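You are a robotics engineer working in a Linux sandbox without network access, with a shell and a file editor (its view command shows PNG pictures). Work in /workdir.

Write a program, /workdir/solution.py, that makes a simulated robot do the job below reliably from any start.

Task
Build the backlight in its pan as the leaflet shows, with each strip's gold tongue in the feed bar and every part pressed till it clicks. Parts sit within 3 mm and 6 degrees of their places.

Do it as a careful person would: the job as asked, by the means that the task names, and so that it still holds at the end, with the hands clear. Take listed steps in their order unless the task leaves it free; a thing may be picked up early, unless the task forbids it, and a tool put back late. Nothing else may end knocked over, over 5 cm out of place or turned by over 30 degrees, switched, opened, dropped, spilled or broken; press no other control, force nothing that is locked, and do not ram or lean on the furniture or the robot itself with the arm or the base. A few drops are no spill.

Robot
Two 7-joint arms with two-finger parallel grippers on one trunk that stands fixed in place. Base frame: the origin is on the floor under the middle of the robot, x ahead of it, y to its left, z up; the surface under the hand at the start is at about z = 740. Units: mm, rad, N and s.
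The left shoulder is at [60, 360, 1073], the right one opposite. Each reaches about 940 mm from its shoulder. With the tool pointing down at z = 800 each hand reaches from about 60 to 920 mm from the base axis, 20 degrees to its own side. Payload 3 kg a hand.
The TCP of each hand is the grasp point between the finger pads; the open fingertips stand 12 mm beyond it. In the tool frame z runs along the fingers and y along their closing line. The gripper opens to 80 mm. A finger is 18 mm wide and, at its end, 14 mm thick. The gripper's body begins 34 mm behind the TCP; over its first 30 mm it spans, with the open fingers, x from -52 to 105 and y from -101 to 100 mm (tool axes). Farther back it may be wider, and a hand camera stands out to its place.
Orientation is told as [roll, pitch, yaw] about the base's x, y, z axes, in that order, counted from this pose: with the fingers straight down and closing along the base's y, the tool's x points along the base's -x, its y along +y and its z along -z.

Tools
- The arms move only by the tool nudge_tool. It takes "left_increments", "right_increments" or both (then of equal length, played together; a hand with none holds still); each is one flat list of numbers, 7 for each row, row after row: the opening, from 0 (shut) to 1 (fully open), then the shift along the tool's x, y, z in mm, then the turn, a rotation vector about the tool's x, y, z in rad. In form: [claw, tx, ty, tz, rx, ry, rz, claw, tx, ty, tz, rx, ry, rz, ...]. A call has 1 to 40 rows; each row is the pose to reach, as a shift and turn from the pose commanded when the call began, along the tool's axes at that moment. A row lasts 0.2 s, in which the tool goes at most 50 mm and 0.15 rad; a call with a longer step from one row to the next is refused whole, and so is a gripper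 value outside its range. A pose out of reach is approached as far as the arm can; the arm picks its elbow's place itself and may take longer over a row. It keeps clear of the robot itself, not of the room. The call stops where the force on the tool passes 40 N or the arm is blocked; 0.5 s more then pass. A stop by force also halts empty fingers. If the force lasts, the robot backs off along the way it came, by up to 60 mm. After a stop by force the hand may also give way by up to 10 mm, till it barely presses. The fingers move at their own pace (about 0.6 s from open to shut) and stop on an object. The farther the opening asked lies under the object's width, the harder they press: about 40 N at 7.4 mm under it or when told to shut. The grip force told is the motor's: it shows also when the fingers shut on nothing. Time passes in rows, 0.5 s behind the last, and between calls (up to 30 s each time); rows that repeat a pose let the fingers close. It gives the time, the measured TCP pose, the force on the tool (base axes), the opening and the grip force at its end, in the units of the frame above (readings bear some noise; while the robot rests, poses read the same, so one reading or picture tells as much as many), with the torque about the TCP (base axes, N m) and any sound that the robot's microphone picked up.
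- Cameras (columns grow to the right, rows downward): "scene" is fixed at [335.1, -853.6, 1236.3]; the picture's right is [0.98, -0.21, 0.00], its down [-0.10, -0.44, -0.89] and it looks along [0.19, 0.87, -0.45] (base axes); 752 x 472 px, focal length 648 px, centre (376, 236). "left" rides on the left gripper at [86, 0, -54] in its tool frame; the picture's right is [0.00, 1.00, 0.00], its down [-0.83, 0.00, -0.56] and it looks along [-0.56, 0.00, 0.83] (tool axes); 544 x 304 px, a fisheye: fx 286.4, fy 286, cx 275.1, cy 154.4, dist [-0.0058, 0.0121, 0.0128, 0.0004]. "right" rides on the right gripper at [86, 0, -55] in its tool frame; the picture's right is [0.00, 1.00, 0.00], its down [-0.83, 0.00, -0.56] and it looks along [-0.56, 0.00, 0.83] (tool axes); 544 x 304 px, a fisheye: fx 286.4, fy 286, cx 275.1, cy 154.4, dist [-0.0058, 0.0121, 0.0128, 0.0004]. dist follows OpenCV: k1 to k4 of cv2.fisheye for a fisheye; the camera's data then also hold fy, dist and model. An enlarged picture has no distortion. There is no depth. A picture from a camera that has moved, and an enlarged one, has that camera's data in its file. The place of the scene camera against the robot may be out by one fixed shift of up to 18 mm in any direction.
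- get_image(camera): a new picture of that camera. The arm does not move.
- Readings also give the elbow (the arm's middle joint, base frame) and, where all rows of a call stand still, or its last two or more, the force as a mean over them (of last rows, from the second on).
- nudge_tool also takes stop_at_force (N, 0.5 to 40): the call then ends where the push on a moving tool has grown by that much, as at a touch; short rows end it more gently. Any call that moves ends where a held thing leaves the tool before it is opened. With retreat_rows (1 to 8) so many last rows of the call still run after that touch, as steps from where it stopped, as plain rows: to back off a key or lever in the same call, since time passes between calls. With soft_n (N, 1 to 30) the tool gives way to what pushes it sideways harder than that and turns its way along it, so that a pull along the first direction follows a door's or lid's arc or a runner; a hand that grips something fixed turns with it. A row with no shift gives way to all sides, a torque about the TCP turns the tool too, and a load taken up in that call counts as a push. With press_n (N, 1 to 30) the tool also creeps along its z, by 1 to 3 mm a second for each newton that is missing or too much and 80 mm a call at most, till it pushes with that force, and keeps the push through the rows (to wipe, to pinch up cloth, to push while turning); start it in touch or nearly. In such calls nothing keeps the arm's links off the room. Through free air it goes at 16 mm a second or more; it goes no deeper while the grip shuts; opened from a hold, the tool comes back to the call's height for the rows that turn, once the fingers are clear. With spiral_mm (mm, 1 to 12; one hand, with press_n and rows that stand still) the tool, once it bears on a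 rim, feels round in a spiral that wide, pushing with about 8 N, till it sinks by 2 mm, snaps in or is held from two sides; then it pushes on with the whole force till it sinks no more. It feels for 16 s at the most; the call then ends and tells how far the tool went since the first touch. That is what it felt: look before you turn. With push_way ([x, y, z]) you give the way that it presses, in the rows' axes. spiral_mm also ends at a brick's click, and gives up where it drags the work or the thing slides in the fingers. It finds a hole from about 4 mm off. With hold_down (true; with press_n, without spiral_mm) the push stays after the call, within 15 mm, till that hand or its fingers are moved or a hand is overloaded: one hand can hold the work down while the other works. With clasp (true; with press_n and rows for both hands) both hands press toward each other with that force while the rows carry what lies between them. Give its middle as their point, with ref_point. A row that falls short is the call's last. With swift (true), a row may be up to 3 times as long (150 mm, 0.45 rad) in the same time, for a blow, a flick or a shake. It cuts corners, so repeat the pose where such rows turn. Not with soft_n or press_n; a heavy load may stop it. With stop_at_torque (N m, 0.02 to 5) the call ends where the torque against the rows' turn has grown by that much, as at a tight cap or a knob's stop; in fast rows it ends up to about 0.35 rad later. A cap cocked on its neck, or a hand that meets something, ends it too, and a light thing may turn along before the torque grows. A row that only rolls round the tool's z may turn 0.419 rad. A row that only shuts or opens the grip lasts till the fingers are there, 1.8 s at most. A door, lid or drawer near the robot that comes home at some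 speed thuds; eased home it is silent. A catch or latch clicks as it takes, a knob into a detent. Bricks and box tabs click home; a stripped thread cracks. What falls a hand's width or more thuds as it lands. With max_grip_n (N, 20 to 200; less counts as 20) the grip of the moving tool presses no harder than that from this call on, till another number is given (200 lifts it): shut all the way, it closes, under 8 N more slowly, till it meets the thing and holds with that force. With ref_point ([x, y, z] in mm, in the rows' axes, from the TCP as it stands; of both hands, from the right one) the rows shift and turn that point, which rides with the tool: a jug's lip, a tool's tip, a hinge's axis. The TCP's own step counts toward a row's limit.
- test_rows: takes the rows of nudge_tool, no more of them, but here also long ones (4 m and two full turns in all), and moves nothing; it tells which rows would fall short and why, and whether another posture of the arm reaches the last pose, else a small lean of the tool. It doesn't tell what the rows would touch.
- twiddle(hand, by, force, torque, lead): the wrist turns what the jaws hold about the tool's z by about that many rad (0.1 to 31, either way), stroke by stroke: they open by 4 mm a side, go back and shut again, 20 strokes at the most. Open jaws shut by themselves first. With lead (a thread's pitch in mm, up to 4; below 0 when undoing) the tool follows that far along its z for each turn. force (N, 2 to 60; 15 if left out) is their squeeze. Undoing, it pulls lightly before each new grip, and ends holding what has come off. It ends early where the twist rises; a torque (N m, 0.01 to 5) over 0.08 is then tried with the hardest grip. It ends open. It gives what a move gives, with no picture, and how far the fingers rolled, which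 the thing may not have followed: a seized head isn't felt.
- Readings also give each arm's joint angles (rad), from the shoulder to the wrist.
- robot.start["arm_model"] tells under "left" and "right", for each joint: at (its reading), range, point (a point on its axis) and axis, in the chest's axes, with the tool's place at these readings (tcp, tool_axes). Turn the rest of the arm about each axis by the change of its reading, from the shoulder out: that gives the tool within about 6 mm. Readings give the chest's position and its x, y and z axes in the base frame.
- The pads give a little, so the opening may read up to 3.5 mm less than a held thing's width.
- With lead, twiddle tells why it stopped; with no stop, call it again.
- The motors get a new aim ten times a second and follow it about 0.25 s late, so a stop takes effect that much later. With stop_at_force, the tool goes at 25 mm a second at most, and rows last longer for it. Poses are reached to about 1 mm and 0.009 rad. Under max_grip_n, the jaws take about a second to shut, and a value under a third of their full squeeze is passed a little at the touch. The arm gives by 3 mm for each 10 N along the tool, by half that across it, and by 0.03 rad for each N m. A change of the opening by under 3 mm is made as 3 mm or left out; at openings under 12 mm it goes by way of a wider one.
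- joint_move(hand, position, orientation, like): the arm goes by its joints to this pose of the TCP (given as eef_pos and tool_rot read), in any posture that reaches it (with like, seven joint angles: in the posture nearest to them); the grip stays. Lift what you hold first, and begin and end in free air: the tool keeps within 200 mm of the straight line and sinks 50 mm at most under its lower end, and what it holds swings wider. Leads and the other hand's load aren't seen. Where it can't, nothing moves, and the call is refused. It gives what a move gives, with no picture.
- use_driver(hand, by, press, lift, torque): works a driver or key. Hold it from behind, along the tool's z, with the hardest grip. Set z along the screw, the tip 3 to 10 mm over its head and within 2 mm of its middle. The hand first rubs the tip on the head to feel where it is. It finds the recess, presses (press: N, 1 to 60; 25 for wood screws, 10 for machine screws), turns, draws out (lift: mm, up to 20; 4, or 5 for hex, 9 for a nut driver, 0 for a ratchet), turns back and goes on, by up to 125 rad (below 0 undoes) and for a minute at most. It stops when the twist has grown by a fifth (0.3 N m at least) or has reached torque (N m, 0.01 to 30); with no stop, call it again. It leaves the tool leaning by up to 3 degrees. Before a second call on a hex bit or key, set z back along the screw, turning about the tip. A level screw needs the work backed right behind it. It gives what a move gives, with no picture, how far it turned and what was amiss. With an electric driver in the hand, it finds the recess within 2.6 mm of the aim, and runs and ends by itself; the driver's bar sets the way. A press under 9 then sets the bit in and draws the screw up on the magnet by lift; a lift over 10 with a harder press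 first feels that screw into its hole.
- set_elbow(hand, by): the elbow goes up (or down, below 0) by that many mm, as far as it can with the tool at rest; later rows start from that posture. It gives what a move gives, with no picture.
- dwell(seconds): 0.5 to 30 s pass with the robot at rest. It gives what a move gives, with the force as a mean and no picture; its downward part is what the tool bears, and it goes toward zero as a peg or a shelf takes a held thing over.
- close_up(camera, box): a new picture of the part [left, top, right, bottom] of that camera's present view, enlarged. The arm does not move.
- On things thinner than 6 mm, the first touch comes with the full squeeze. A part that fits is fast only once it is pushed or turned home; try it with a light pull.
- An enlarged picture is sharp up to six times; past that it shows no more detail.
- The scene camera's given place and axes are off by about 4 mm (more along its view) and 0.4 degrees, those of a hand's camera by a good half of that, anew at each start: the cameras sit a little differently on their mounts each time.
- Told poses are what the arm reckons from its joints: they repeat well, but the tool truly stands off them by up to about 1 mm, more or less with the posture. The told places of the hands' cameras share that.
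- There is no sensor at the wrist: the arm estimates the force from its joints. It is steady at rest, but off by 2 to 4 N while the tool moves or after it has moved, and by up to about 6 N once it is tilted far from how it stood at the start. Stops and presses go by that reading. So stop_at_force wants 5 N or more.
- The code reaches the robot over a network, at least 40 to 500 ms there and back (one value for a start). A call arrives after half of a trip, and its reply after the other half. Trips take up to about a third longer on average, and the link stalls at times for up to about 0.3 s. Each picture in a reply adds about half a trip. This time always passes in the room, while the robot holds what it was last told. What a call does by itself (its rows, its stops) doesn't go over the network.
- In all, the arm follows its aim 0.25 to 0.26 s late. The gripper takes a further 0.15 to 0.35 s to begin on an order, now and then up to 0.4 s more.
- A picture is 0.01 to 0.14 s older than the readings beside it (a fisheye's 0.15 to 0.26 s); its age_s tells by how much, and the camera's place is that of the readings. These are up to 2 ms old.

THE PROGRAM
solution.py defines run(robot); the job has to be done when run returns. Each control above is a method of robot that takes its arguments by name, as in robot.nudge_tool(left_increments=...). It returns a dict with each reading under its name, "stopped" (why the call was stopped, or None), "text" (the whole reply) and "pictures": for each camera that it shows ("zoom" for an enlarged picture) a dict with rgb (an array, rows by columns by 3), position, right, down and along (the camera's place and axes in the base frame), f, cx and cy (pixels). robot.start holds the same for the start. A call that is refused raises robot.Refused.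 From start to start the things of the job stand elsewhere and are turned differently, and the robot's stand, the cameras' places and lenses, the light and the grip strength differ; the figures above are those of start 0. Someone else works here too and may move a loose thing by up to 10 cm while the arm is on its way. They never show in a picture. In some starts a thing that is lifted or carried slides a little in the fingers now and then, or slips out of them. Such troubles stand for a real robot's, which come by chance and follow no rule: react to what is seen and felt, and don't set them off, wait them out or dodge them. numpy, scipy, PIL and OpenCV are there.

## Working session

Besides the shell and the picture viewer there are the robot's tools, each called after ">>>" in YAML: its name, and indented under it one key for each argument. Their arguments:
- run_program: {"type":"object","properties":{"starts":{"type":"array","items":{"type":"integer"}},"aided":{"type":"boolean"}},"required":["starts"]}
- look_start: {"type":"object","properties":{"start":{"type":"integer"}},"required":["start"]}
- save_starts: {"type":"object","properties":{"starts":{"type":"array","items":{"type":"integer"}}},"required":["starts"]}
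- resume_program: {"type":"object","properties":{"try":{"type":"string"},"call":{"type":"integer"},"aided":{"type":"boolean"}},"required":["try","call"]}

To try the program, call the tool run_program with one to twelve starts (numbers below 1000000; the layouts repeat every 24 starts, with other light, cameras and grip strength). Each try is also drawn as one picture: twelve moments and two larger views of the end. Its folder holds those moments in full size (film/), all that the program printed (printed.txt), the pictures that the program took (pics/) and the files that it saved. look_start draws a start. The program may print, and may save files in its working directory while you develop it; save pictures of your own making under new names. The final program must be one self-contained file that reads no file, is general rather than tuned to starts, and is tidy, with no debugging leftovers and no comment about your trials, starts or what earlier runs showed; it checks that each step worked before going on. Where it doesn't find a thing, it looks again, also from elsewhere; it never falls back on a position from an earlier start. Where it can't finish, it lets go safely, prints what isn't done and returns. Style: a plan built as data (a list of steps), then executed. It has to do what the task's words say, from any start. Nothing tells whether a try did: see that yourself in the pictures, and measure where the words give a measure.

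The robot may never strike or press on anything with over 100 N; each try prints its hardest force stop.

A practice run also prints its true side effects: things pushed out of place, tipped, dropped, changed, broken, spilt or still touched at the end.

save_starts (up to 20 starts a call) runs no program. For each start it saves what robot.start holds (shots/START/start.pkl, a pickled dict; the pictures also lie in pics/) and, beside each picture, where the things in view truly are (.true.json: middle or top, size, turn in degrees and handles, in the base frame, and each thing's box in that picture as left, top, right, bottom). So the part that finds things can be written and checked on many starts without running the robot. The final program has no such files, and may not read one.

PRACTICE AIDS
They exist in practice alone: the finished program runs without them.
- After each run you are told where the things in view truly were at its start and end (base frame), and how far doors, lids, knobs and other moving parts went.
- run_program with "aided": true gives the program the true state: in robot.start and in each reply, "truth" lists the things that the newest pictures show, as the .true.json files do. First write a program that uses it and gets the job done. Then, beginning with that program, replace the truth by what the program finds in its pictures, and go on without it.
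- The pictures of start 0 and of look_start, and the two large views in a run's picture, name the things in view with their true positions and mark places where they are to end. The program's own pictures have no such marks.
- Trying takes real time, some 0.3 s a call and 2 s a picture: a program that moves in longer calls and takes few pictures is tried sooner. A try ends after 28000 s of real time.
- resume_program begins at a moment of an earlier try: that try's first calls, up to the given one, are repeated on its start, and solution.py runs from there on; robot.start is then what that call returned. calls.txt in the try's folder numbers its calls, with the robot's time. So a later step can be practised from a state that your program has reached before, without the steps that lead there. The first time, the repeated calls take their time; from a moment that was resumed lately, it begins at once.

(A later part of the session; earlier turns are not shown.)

```bash
cd /workdir && cat src/a_geom.py src/b_models.py
```

```text
"""Builds the backlight in its pan: feed bar, four light strips, five support pins, two end rails.

Each hand first calibrates its camera on its own finger pads and on the pan. Then, for each step
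of the plan, a part is found, gripped, measured in the fingers, set on its seat and pressed till
its click is heard. Poses are 4 x 4 matrices; units are mm, rad and N.
"""
import copy
import functools
import itertools
from dataclasses import dataclass, replace

import cv2
import numpy as np
from numpy.linalg import inv, norm
from scipy import ndimage
from scipy.linalg import block_diag
from scipy.spatial import cKDTree
from scipy.spatial.transform import Rotation

PI = np.pi


# ---------------------------------------------------------------- geometry

def frame(xyz=(0, 0, 0), yaw=0.0, pitch=0.0, roll=0.0):
    pose = np.eye(4)
    pose[:3, :3] = Rotation.from_euler("xyz", [roll, pitch, yaw]).as_matrix()
    pose[:3, 3] = xyz
    return pose


def facing(place, target):
    """The frame at a place whose z points at a target."""
    ray = target - place
    return frame(place, np.arctan2(ray[1], ray[0]), np.arccos(ray[2] / norm(ray)))


def levelled(pose):
    """The frame with the place and the heading of a pose, but upright."""
    return frame(pose[:3, 3], angles(pose)[0])


def twist(six):
    """The pose made of a shift and a rotation vector."""
    pose = np.eye(4)
    pose[:3, :3] = cv2.Rodrigues(np.array(six[3:], float))[0]
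    pose[:3, 3] = six[:3]
    return pose


def turn_of(pose):
    return Rotation.from_matrix(pose[:3, :3]).as_rotvec()


def angles(pose):
    """Yaw, pitch and roll of a pose."""
    return np.array([np.arctan2(pose[1, 0], pose[0, 0]), -np.arcsin(np.clip(pose[2, 0], -1, 1)),
                     np.arctan2(pose[2, 1], pose[2, 2])])


def apply(pose, points):
    return np.asarray(points, float) @ pose[:3, :3].T + pose[:3, 3]


def shifted(pose, by):
    pose = pose.copy()
    pose[:3, 3] += by
    return pose


def raised(pose, by):
    return shifted(pose, (0, 0, by))


def is_upright(pose):
    return pose[2, 2] > 0.95


def wrap(angle):
    return (angle + PI) % (2 * PI) - PI


def box(xs, ys, zs):
    """The corners of a box."""
    return np.array(list(itertools.product(xs, ys, zs)), float)


def lathe(profile, x=0.0, y=0.0):
    """Points of an upright round solid with the given (radius, height) profile."""
    turn = np.arange(24) * PI / 12
    return np.vstack([np.c_[x + r * np.cos(turn), y + r * np.sin(turn), np.full(24, z)] for r, z in profile])


def block(xs, ys, zs, step=2.5):
    """Points that fill a box."""
    return box(*(np.linspace(a, b, int(np.ceil((b - a) / step)) + 1) for a, b in (xs, ys, zs)))


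# ---------------------------------------------------------------- what things look like

def brighter(fall):
    return fall.mean(-1)


def darker(fall):
    return -fall.mean(-1)


def redder(fall):
    return fall[..., 0]


def paler(fall):
    return fall[..., ::2].mean(-1)


def yellower(fall):
    return fall[..., :2].mean(-1) - fall[..., 2]


def greener(fall):
    return fall[..., 1] - fall[..., 0]


def blacker(fall):
    return np.maximum(-1.5 * greener(fall), 0.5 * darker(fall))


def unlike(fall):
    return norm(fall, axis=-1) / np.sqrt(3)


@dataclass(eq=False)
class Patch:
    """Convex solids with one outline; `cue` rates a change of colour from its outside to its inside."""
    solids: list
    cue: callable
    spacing: float = 1.0
    only: callable = None
    on_hand: bool = False


# The hand's frame: origin at the TCP, z up along the fingers, y their closing line, the camera at -x.
FINGERTIP = 12.2
CAMERA_AT = np.array([-86.0, 0.0, 54.0])
PAD = [-8.8, 9.5, -9.6, 5.0]


def gripper_boxes(opening, stroke=0):
    """Boxes round the fingertips, as they close by `stroke`, the fingers, body, rear box, camera, bracket and wrist."""
    gap, inner = opening / 2, (opening - stroke) / 2
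    return [((-9, 9), (inner, gap + 15), (-FINGERTIP, 9)), ((-9, 9), (-gap - 15, -inner), (-FINGERTIP, 9)),
            ((-11, 11), (gap, gap + 27), (7, 40)), ((-11, 11), (-gap - 27, -gap), (7, 40)),
            ((-22, 22), (-102, 102), (34, 60)), ((-32, 32), (-104, 104), (60, 130)),
            ((30, 53), (-28, 28), (56, 115)), ((-112, -70), (-15, 15), (44, 90)),
            ((-85, -30), (-8, 8), (66, 115)), ((-55, 55), (-90, 90), (115, 280))]


def pad_shape(opening):
    """The outer and lower edges of the black pads, on the side that faces the camera."""
    gap = opening / 2
    faces = [box([PAD[0]], (side * gap, side * (gap + PAD[1])), (PAD[2], PAD[3])) for side in (1, -1)]
    return [Patch(faces, darker, 0.15, lambda p: (abs(p[:, 1]) > gap + 1) & (p[:, 2] < PAD[3] - 1), True)]


# The pan's frame: origin in the middle of its underside, y along its length toward the feed bar.
SOCKETS = np.array([(48, 75, 12), (48, -85, 12), (0, -5, 12), (-48, 75, 12), (-48, -85, 12)], float)
RIBS = (72, 24, -24, -72)


def socket_shape(sockets):
    return [Patch([lathe([(7.2, z)], x, y) for x, y, z in sockets], brighter),
            Patch([lathe([(3.95, z)], x, y) for x, y, z in sockets], darker, 0.6)]


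RIM_SHAPE = [Patch([box((-97.8, 97.8), (s * 150.2, s * 152.8), [25.8]) for s in (1, -1)]
                   + [box((s * 95.2, s * 97.8), (-152.8, 152.8), [25.8]) for s in (1, -1)], brighter, 4)]


def rib_shape(x):
    return [Patch([box((x - 4.65, x + 4.65), (-130.7, 99.7), [11.3])], brighter, 6)]


# The fixture in the pan's frame: a green mat with guides for the pan, rests for the long parts, cups that hold a pin
# upright, and the leaflets.
MAT_X, MAT_Y, MAT_THICKNESS = (-203, 151), (-310, 310), 12
TABLE_EDGE = -223
MAT_HEIGHT = 740 + MAT_THICKNESS
HOLDER_TOP = 10
HOLDERS = np.array([(-166, -35 - 46 * k, HOLDER_TOP) for k in range(5)], float)
FIXTURE_TOPS = np.vstack(
    [block((-98, 98), (y, y + 2.5), (26, 26), 4) for y in (-152.8, 150.3)]
    + [block((x, x + 2.5), (-153, 153), (26, 26), 4) for x in (-97.8, 95.3)]
    + [block((x - 4.7, x + 4.7), (-131, 100), (11.3, 11.3), 10) for x in RIBS]
    + [[(x, 68, 18.5), (x, -102, 18.5)] for x in RIBS]
    + [lathe([(7.3, z)], x, y)[::2] for x, y, z in (*SOCKETS, *HOLDERS)]
    + [block((x - 4, x + 4), ys, (12, 12), 8) for x in (72, -58) for ys in ((178, 300), (-210, -178))]
    + [block((-184, -148), (y - 4, y + 4), (12, 12), 8) for y in (75, 185)]
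    + [block((-30, 30), (y, y), (8, 8), 8) for y in (163, -163)] + [block((-108, -108), (-60, 60), (8, 8), 8)]
    + [block((x, x), (-450, 450), (z, z), 6) for x, z in ((MAT_X[0], 0), (TABLE_EDGE, -MAT_THICKNESS))]
    + [apply(frame((MAT_X[1], 0, 0), pitch=-0.944), block((0, 330), (-210, 530), (0, 0), 15))])


def in_pan(places):
    return (abs(places[..., :2]) < (98, 153)).all(-1)


def ground(places):
    """The height of the pan's floor, the mat, the table or the room's floor under places."""
    x, y = places[..., 0], places[..., 1]
    return np.select([in_pan(places), (x > MAT_X[0]) & (abs(y) < MAT_Y[1]), x > TABLE_EDGE],
                     [3, 0, -MAT_THICKNESS], -MAT_HEIGHT)


def within(u, v, us, vs):
    return (u >= us[0]) & (u <= us[1]) & (v >= vs[0]) & (v <= vs[1])


def paleness(rgb):
    return np.log(rgb.min(-1) + 15)


def greyness(rgb):
    """0 for the green of the mat, 1 for what has no green tint."""
    return np.clip(1 - (rgb[..., 1] - rgb[..., 0]) / (rgb[..., 1] + rgb[..., 0] + 10) / 0.16, 0, 1)


def blackness(rgb):
    return greyness(rgb) * np.clip((125 - rgb.max(-1)) / 65, 0, 1)


def greenness(rgb):
    return (rgb[..., 1] - rgb[..., 0]) / 50


def saturation(rgb):
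    return np.ptp(rgb, axis=-1) / (rgb.max(-1) + 30)


@dataclass(eq=False)
class Kind:
    """A kind of part. Its frame has the origin under its middle, x along it and z up."""
    name: str
    solids: list
    shape: list
    width: float
    grips: list
    press_at: tuple
    let_go_between: tuple  # heights above the seat between which its pegs, socket or wall guide it
    knobs: tuple = ()  # grips on a clip or a lens, which need no room beside the part
    turns: tuple = (0, PI)
    feature: callable = paleness
    pattern: callable = None
    face: Patch = None  # what shows only while it is the right way up
    held_shape: list = None  # its outline over the pan, where that tells more
    back: "Kind" = None  # what it looks like when it is overturned
    edgewise: "Kind" = None  # what it looks like and how it is taken when it stands on a long edge
    rolls: tuple = (0, 0.55, -0.55)  # by which it may be turned about its length with that look
    side_shape: list = None  # its outline when it lies on its side

    def bulk(self):
        return np.vstack([block(*zip(solid.min(0), solid.max(0)), 6) if len(solid) == 8 else solid[::2]
                          for solid in self.solids])


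def grips(offsets, heights, yaws=(0, PI)):
    return [frame(yaw=yaw) @ frame((x, 0, z)) for x, z, yaw in itertools.product(offsets, heights, yaws)]


def knob_grips(places):
    return [frame((x, y, 2.3 + FINGERTIP), yaw) for x in places for y in (0, 3, -3) for yaw in (PI / 2, -PI / 2)]


def edgewise(kind, places, shape):
    """A bar or strip on its edge is taken over a clip or lens, at one of the places along it."""
    middle = kind.bulk[:, 2].max() / 2
    return replace(kind, shape=shape, rolls=(1.8, -1.8), pattern=lambda u, v: kind.pattern(u, 2 * v),
                   grips=[frame((x, 0, middle), roll=roll) @ grip for x in places for roll in (PI / 2, -PI / 2)
                          for grip in grips((0,), (5.7, 8.7))])


OVERTURN = frame((0, 0, 1.6), roll=PI)  # lays the plate of a bar or a strip on its back

CLIPS = (-72, -24, 24, 72)
BAR_HOLES = [lathe([(2.55, 1.4)], x) for x in (-48, 48)]
BAR_PLATE = box((-88, 88), (-9, 9), (0, 1.6))
BAR_CLIPS = [box((x + a, x + b), (-8.1, 8.1), (1.6, top)) for x in CLIPS
             for a, b, top in ((-9.5, 9.5, 2.6), (-9.5, -7.4, 9.4), (7.4, 9.5, 9.4))]
BAR = Kind(
    "feed bar", [BAR_PLATE, *BAR_CLIPS],
    [Patch(BAR_CLIPS, redder, 2), Patch(BAR_HOLES + BAR_CLIPS, unlike, 0.7, lambda p: p[:, 2] < 1.5)],
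    width=18, grips=grips((0, 24, -24, 48, -48, 72, -72), (7.2, 10.2, 11.7)), knobs=knob_grips(CLIPS),
    press_at=(0, 0, 1.6), let_go_between=(4.2, 5.9),
    pattern=lambda u, v: within(u, v, (-96, 96), (-11, 11)) * np.where((abs(u % 48 - 24) < 10) & (abs(v) < 9), 1, -1),
    face=Patch(BAR_CLIPS, redder, 1, lambda p: abs(p[:, 1]) < 7))
BAR.held_shape = [*BAR.shape, Patch(BAR.solids, greener, 3, lambda p: (abs(p[:, :2]) > (87, 8.5)).any(1))]
BAR.back = replace(
    BAR, shape=[Patch([BAR_PLATE], greener, 3), Patch(BAR_HOLES, unlike, 0.7)], feature=greenness,
    pattern=lambda u, v: 2 * within(u, v, (-88, 88), (-9, 9)) - 1 * within(u, v, (-100, 100), (-16, 16)))
BAR.edgewise = edgewise(BAR, (16, -16, 32, -32, 64, -64, 80, -80), BAR.held_shape[::2])

LEDS, STRIP_HOLES = (95, 40.5, -14, -68.5, -123), (70, -100)
STRIP_PLATE, TONGUE = box((-134, 116), (-8, 8), (0, 1.6)), box((115, 134), (-6, 6), (0, 1.6))
LED_DISCS = Patch([lathe([(2.2, 7.6)], x) for x in LEDS], yellower, 0.7)
STRIP = Kind(
    "light strip", [STRIP_PLATE, TONGUE, *(lathe([(7.5, 1.6), (7.5, 5), (5, 7.6)], x) for x in LEDS)],
    [Patch([STRIP_PLATE], brighter, 6), Patch([lathe([(2.45, 0.9)], x) for x in STRIP_HOLES], darker, 0.7),
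     LED_DISCS, Patch([STRIP_PLATE, TONGUE], redder, 1.5, lambda p: (p[:, 0] > 115.9) | (p[:, 0] < -133.9))],
    width=16, grips=grips(np.arange(-108, 109, 13.5), (5.2, 9.2, 11.7)), knobs=knob_grips(LEDS[:4]),
    press_at=(14, 0, 1.6), let_go_between=(2.8, 5.2), turns=(0,), face=LED_DISCS,
    pattern=lambda u, v: 2 * within(u, v, (-134, 116), (-8, 8)) - 1 * within(u, v, (-146, 128), (-14, 14)))
STRIP.back = replace(STRIP, shape=[patch for patch in STRIP.shape if patch is not LED_DISCS])
STRIP.edgewise = edgewise(STRIP, LEDS, [Patch(STRIP.solids, paler, 6, lambda p: p[:, 2] < 1.7),
                                        Patch(STRIP.solids, paler, 1.2, lambda p: p[:, 2] > 2.2),
                                        Patch([TONGUE], yellower, 1.5, lambda p: p[:, 0] > 116.5)])


def rail_shape(body):
    return [Patch([body], blacker, 3, lambda p: abs(p[:, 0]) < 93.3),
            Patch([body], blacker, 0.7, lambda p: abs(p[:, 0]) > 93.3)]


RAIL_BODY = box((-93.8, 93.8), (-6.85, 6.85), (0, 12))
RAIL = Kind(
    "end rail", [RAIL_BODY], rail_shape(RAIL_BODY), side_shape=rail_shape(box((-93.8, 93.8), (-5.8, 5.8), (0, 13.7))),
    width=13.7, grips=grips((-12, -40, -70, -87, 87), (14, 19)), press_at=(0, 0, 12), let_go_between=(-3, 2.5),
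    feature=blackness,
    pattern=lambda u, v: 2 * within(u, v, (-95, 95), (-8, 8)) - 1 * within(u, v, (-110, 110), (-15, 15)))

ROUND = tuple(np.arange(24) * PI / 12)
STEM = 7
PIN_SOLIDS = [lathe([(1.3, 0), (2.5, 2), (2.5, STEM)]), lathe([(6.5, STEM), (6.5, 16.5), (3, 18.5)]),
              lathe([(3, 18.5), (1.3, 22)])]
PIN_MIDDLE = frame((0, 0, 11.7))
PIN_RESTS = ((PI / 2, 6.5), (2.34, 8.2))  # tilt and height of the middle of a pin on its side or on its cone
PIN = Kind("support pin", PIN_SOLIDS, [Patch(PIN_SOLIDS, paler, 0.6)], width=13,
           grips=grips((0, 4, -4), (21.3,), ROUND), press_at=(0, 0, 22), let_go_between=(0, 2.6), turns=ROUND,
           held_shape=[Patch(PIN_SOLIDS, unlike, 0.6)])

HOLDER_SHAPE = [Patch([lathe([(7.5, -HOLDER_TOP), (7.5, -0.5), (7, 0)])], lambda fall: -greener(fall)),
                Patch([lathe([(3.9, 0)])], darker, 0.6)]


@dataclass(eq=False)
class Part:
    kind: Kind
    pose: np.ndarray
    inspected: bool = False

    @property
    def bulk(self):
        return apply(self.pose, self.kind.bulk)

    @property
    def fallen(self):
        return self.kind is PIN and not is_upright(self.pose)

    @property
    def cant(self):
        """By how much a long part is rolled off its underside, unless that is little."""
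        roll = angles(self.pose)[2]
        return roll if abs(roll) > 0.2 and self.kind is not PIN else 0

    @property
    def overturned(self):
        return self.kind.back is not None and self.pose[2, 2] < -0.5

    @property
    def on_edge(self):
        return self.kind.edgewise is not None and abs(self.pose[2, 2]) <= 0.5

    @property
    def look(self):
        return self.kind.edgewise if self.on_edge else self.kind.back if self.overturned else self.kind
```

```bash
cd /workdir && cat src/f_bench.py; cat ed.py
```

```text
# ---------------------------------------------------------------- the workbench

# Places in the pan's frame and leans from which each camera looks its half of the mat over.
LOOKOUTS = ((-185, 220, 200, 0.3), (-185, 50, 200, 0.3), (-170, 140, 290, 0.3),
            (-80, 80, 300, 0.2), (-80, 240, 300, 0.2))
LOOKOUT_OFFSETS = (0, 20, -20)
TOUCH = 30  # the cost of a pose in which the hand would touch something
PLAY = 6.5  # how much wider than a part the fingers are opened to take it
ATTEMPTS = 8


def eye(camera_place, yaw=0.0, lean=0.0):
    """The pose of a hand whose camera is at the given place."""
    return frame(camera_place, yaw, lean) @ frame(-CAMERA_AT)


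def clearance(pose, boxes, points, scale=1):
    """By how much boxes in a hand's frame could grow before they hold one of the points; negative if they do."""
    local = apply(inv(pose), points).T.copy()
    return min((np.maximum(sides[:, :1] - local, local - sides[:, 1:]) * scale).max(0).min(initial=99)
               for sides in np.array(boxes))


class Bench:
    """What is known of the things on the bench, and how the arms get about among them."""

    def __init__(self, robot, plan):
        self.arms = [Arm(robot, "right"), Arm(robot, "left")]
        self.mishaps = (Trouble, robot.Refused)
        self.plan, self.done, self.uncalibrated = plan, [], list(self.arms)
        self.active = self.pan = None
        self.loose, self.maybe_pins, self.clutter = [], [], np.zeros((0, 3))

    @property
    def seated(self):
        return [Part(step.kind, self.pan @ step.seat) for step in self.done]

    def missing(self, kind):
        return sum(step.kind is kind and step not in self.done for step in self.plan)

    def parts(self, kind):
        return [part for part in self.loose if part.kind is kind]

    def over_pan(self, part):
        return in_pan(apply(inv(self.pan), part.bulk)).any()

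    def obstacles(self, but=None):
        return np.vstack([apply(self.pan, FIXTURE_TOPS), self.clutter,
                          *(part.bulk for part in self.loose + self.seated if part is not but)])

    def crowding(self, pose, opening, obstacles, stroke=0):
        """A cost that grows as the fingers or the body of a hand come near to anything, and leaps at a touch."""
        boxes = gripper_boxes(opening, stroke)
        distances = norm(obstacles - pose[:3, 3], axis=1)
        corners = apply(inv(self.pan) @ pose, np.vstack([box(*sides) for sides in boxes]))
        heights = corners[:, 2] - ground(corners)
        fingers = clearance(pose, boxes[:4], obstacles[distances < 70], np.array([[1], [1], [5]]))
        body = min(clearance(pose, boxes[4:], obstacles[distances < 220]), heights[32:].min())
        return ((max(5 - fingers, 0) / 2) ** 2 + (max(16 - body, 0) / 5) ** 2 + max(-heights[:32].min(), 0)
                + TOUCH * (fingers < 0 or body < 5))

    def travel(self, arm, goal, opening=None, load=()):
        """Goes up, across and down, as low as is safe for the hand and for the boxes of its load."""
        obstacles = self.obstacles()
        obstacles = obstacles[obstacles[:, 2] > self.pan[2, 3] + 20]
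        boxes = [*gripper_boxes(80), *load]
        for height in self.pan[2, 3] + np.arange(55, 220, 8):
            up, over = (raised(pose, max(height - pose[2, 3], 0)) for pose in (arm.aim, goal))
            route = arm.route(up, over)
            if all(clearance(pose, boxes, obstacles) > 14 for pose in route):
                break
        if (opening or 0) > arm.opening and up[2, 3] > arm.aim[2, 3] + 10:
            arm.move(up)
        arm.move(up, *route, over, goal, rest=2, opening=opening)

    def hover(self, arm, goal, least, opening=None, load=()):
        """Goes over a goal, at least `least` above it and so that the fingers and their load are in free air."""
        obstacles = self.obstacles()
        boxes, scale = [*gripper_boxes(opening or arm.width)[:4], *load], np.array([[0.6], [0.6], [1]])
        height = next((h for h in range(least, 50, 2) if clearance(raised(goal, h), boxes, obstacles, scale) > 5), 50)
        self.travel(arm, raised(goal, height), opening, load)

    def unwind(self):
        """Parks the arms if one has wound a joint nearly to its end."""
        if any(arm.wound_up for arm in self.arms):
            self.use(None)

    def handiest(self, pose):
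        """Takes the arm for which a pose is easiest into use."""
        self.unwind()
        self.use(min(self.arms, key=lambda arm: arm.strain(pose) + 0.7 * (arm is not self.active)))
        return self.active

    def use(self, arm):
        """Parks every arm but this one."""
        for other in self.arms:
            if other is not arm and norm((other.pose - other.parking)[:3, 3]) > 40:
                self.travel(other, other.parking)
                other.untangle()
        self.active = arm

    def near_view(self, arm, pose, place):
        """A view of a place from a pose of the hand, or from as far above it as the things round about demand."""
        obstacles = self.obstacles()
        while clearance(pose, gripper_boxes(60), obstacles) < 12:
            pose = raised(pose, 6)
        self.travel(arm, pose, opening=60)
        view = arm.look(place, 35)
        for part in self.seated:
            view.hide(part.pose, part.kind.solids)
        return view

    def view_from(self, arm, place, yaw=0.0, lean=0.0):
        self.use(arm)
        self.travel(arm, self.pan @ eye(place, yaw, lean), opening=80)
        return arm.look()

    def locate_pan(self):
        for arm in self.arms:
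            arm.move(shifted(arm.aim, (min(400 - arm.aim[0, 3], 0), 0, 20)), arm.parking)
            arm.untangle()
        for arm, y in itertools.product(self.arms, (-40, 150, -200)):
            arm.move(frame((470, y, 1070), pitch=0.1), rest=2)
            view = arm.look()
            view.rgb *= finger_gain(view)
            self.pan = find_pan(view)
            if self.pan is not None:
                self.active = arm
                return
            arm.move(arm.parking)
        raise Trouble("the pan is not to be seen")

    def calibrate(self, arm):
        """Finds how the camera sits on the hand, its colour balance, and the pan's exact pose."""
        side = arm.sign
        views = [self.view_from(arm, *where) for where in (
            ((0, 130 * side, 170), -side * PI / 2), ((-60, 0, 210), 0, 0.3),
            ((-70, -110 * side, 170), side), ((-120, 0, 170),))]
        found = calibration(views, arm.mount, self.pan)
        if found is None:
            raise Trouble("the pan's sockets are not to be seen")
        arm.mount, self.pan = found
        colours, seen = views[1].chart(level(self.pan, (-90, 90), (-145, 145), 5, 4))
        arm.gain = arm.gain * 160 / np.median(colours[seen], 0)

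    def get_bearings(self):
        if self.pan is None:
            self.locate_pan()
        while self.uncalibrated:
            self.calibrate(self.uncalibrated[0])
            self.uncalibrated.pop(0)

    def refit_pan(self, views, spread, reaches, about=None):
        """The pan's pose, if the views show it by its rim and the marks of its seats; keeps track of its place."""
        marks = [patch for step in self.plan for patch in (step.filled if step in self.done else step.empty)]
        pan, share = fit(RIM_SHAPE + marks, self.pan, views, spread, reaches, about)
        LOG("  pan", six(inv(self.pan if about is None else about) @ pan @ inv(self.pan) @ (self.pan if about is None else about)), share)
        if share < 0.3:
            return None
        self.pan = raised(pan, (self.pan - pan)[2, 3])
        return pan

    def survey(self, turn):
        """Lists what is loose on the mat; while a part is missing, looks again from elsewhere."""
        for offset in np.roll(LOOKOUT_OFFSETS, -turn):
            self.look_over(offset)
            if len(self.loose) == len(self.plan) - len(self.done):
                break

    def look_over(self, offset):
        views = []
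        for arm in sorted(self.arms, key=lambda arm: arm is not self.active):
            views += [self.view_from(arm, (x + offset, y * arm.sign + offset, z), 0, lean)
                      for x, y, z, lean in LOOKOUTS]
        if self.refit_pan(views, (4, 4, 0, 0, 0, 0.02), (8, 5, 3, 2, 1)) is None:
            self.locate_pan()
            raise Trouble("the pan is no longer where it was seen")
        self.clutter = find_clutter(self.pan, views)
        found = []
        for kind in (RAIL, STRIP, BAR):
            for view, part in itertools.product(views, self.seated):
                if (part.kind is RAIL) == (kind is RAIL):  # black and pale parts are not taken for each other
                    view.hide(part.pose, part.kind.solids)
            known = [part.pose for part in self.parts(kind)]
            found += find_long_parts(kind, self.missing(kind), self.pan, views, known, self.seated)
        left_in_pan = [Part(PIN, pin.pose) for pin in self.parts(PIN) if pin.inspected and self.over_pan(pin)]
        pins, count = apart(left_in_pan + find_pins(self.pan, views), found + self.seated), self.missing(PIN)
        self.loose, self.maybe_pins = found + pins[:count], pins[count:count + 8]
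        LOG("survey", *[p.kind.name[-4:] + "(%.0f,%.0f,%.0f)" % tuple(apply(inv(self.pan), p.pose[:3, 3])) for p in self.loose])

def sub(f,a,b,n=1):
    s=open(f).read(); assert s.count(a)>=1,(f,a); open(f,'w').write(s.replace(a,b) if n==0 else s.replace(a,b,n))
def between(f,a,b,new):
    s=open(f).read(); i=s.index(a); j=s.index(b,i) if b else len(s); open(f,'w').write(s[:i]+new+s[j:])
G,M,V,D,A,B,J,Z=('src/'+n+'.py' for n in 'a_geom b_models c_view d_find e_arm f_bench g_job z_dev'.split())
```

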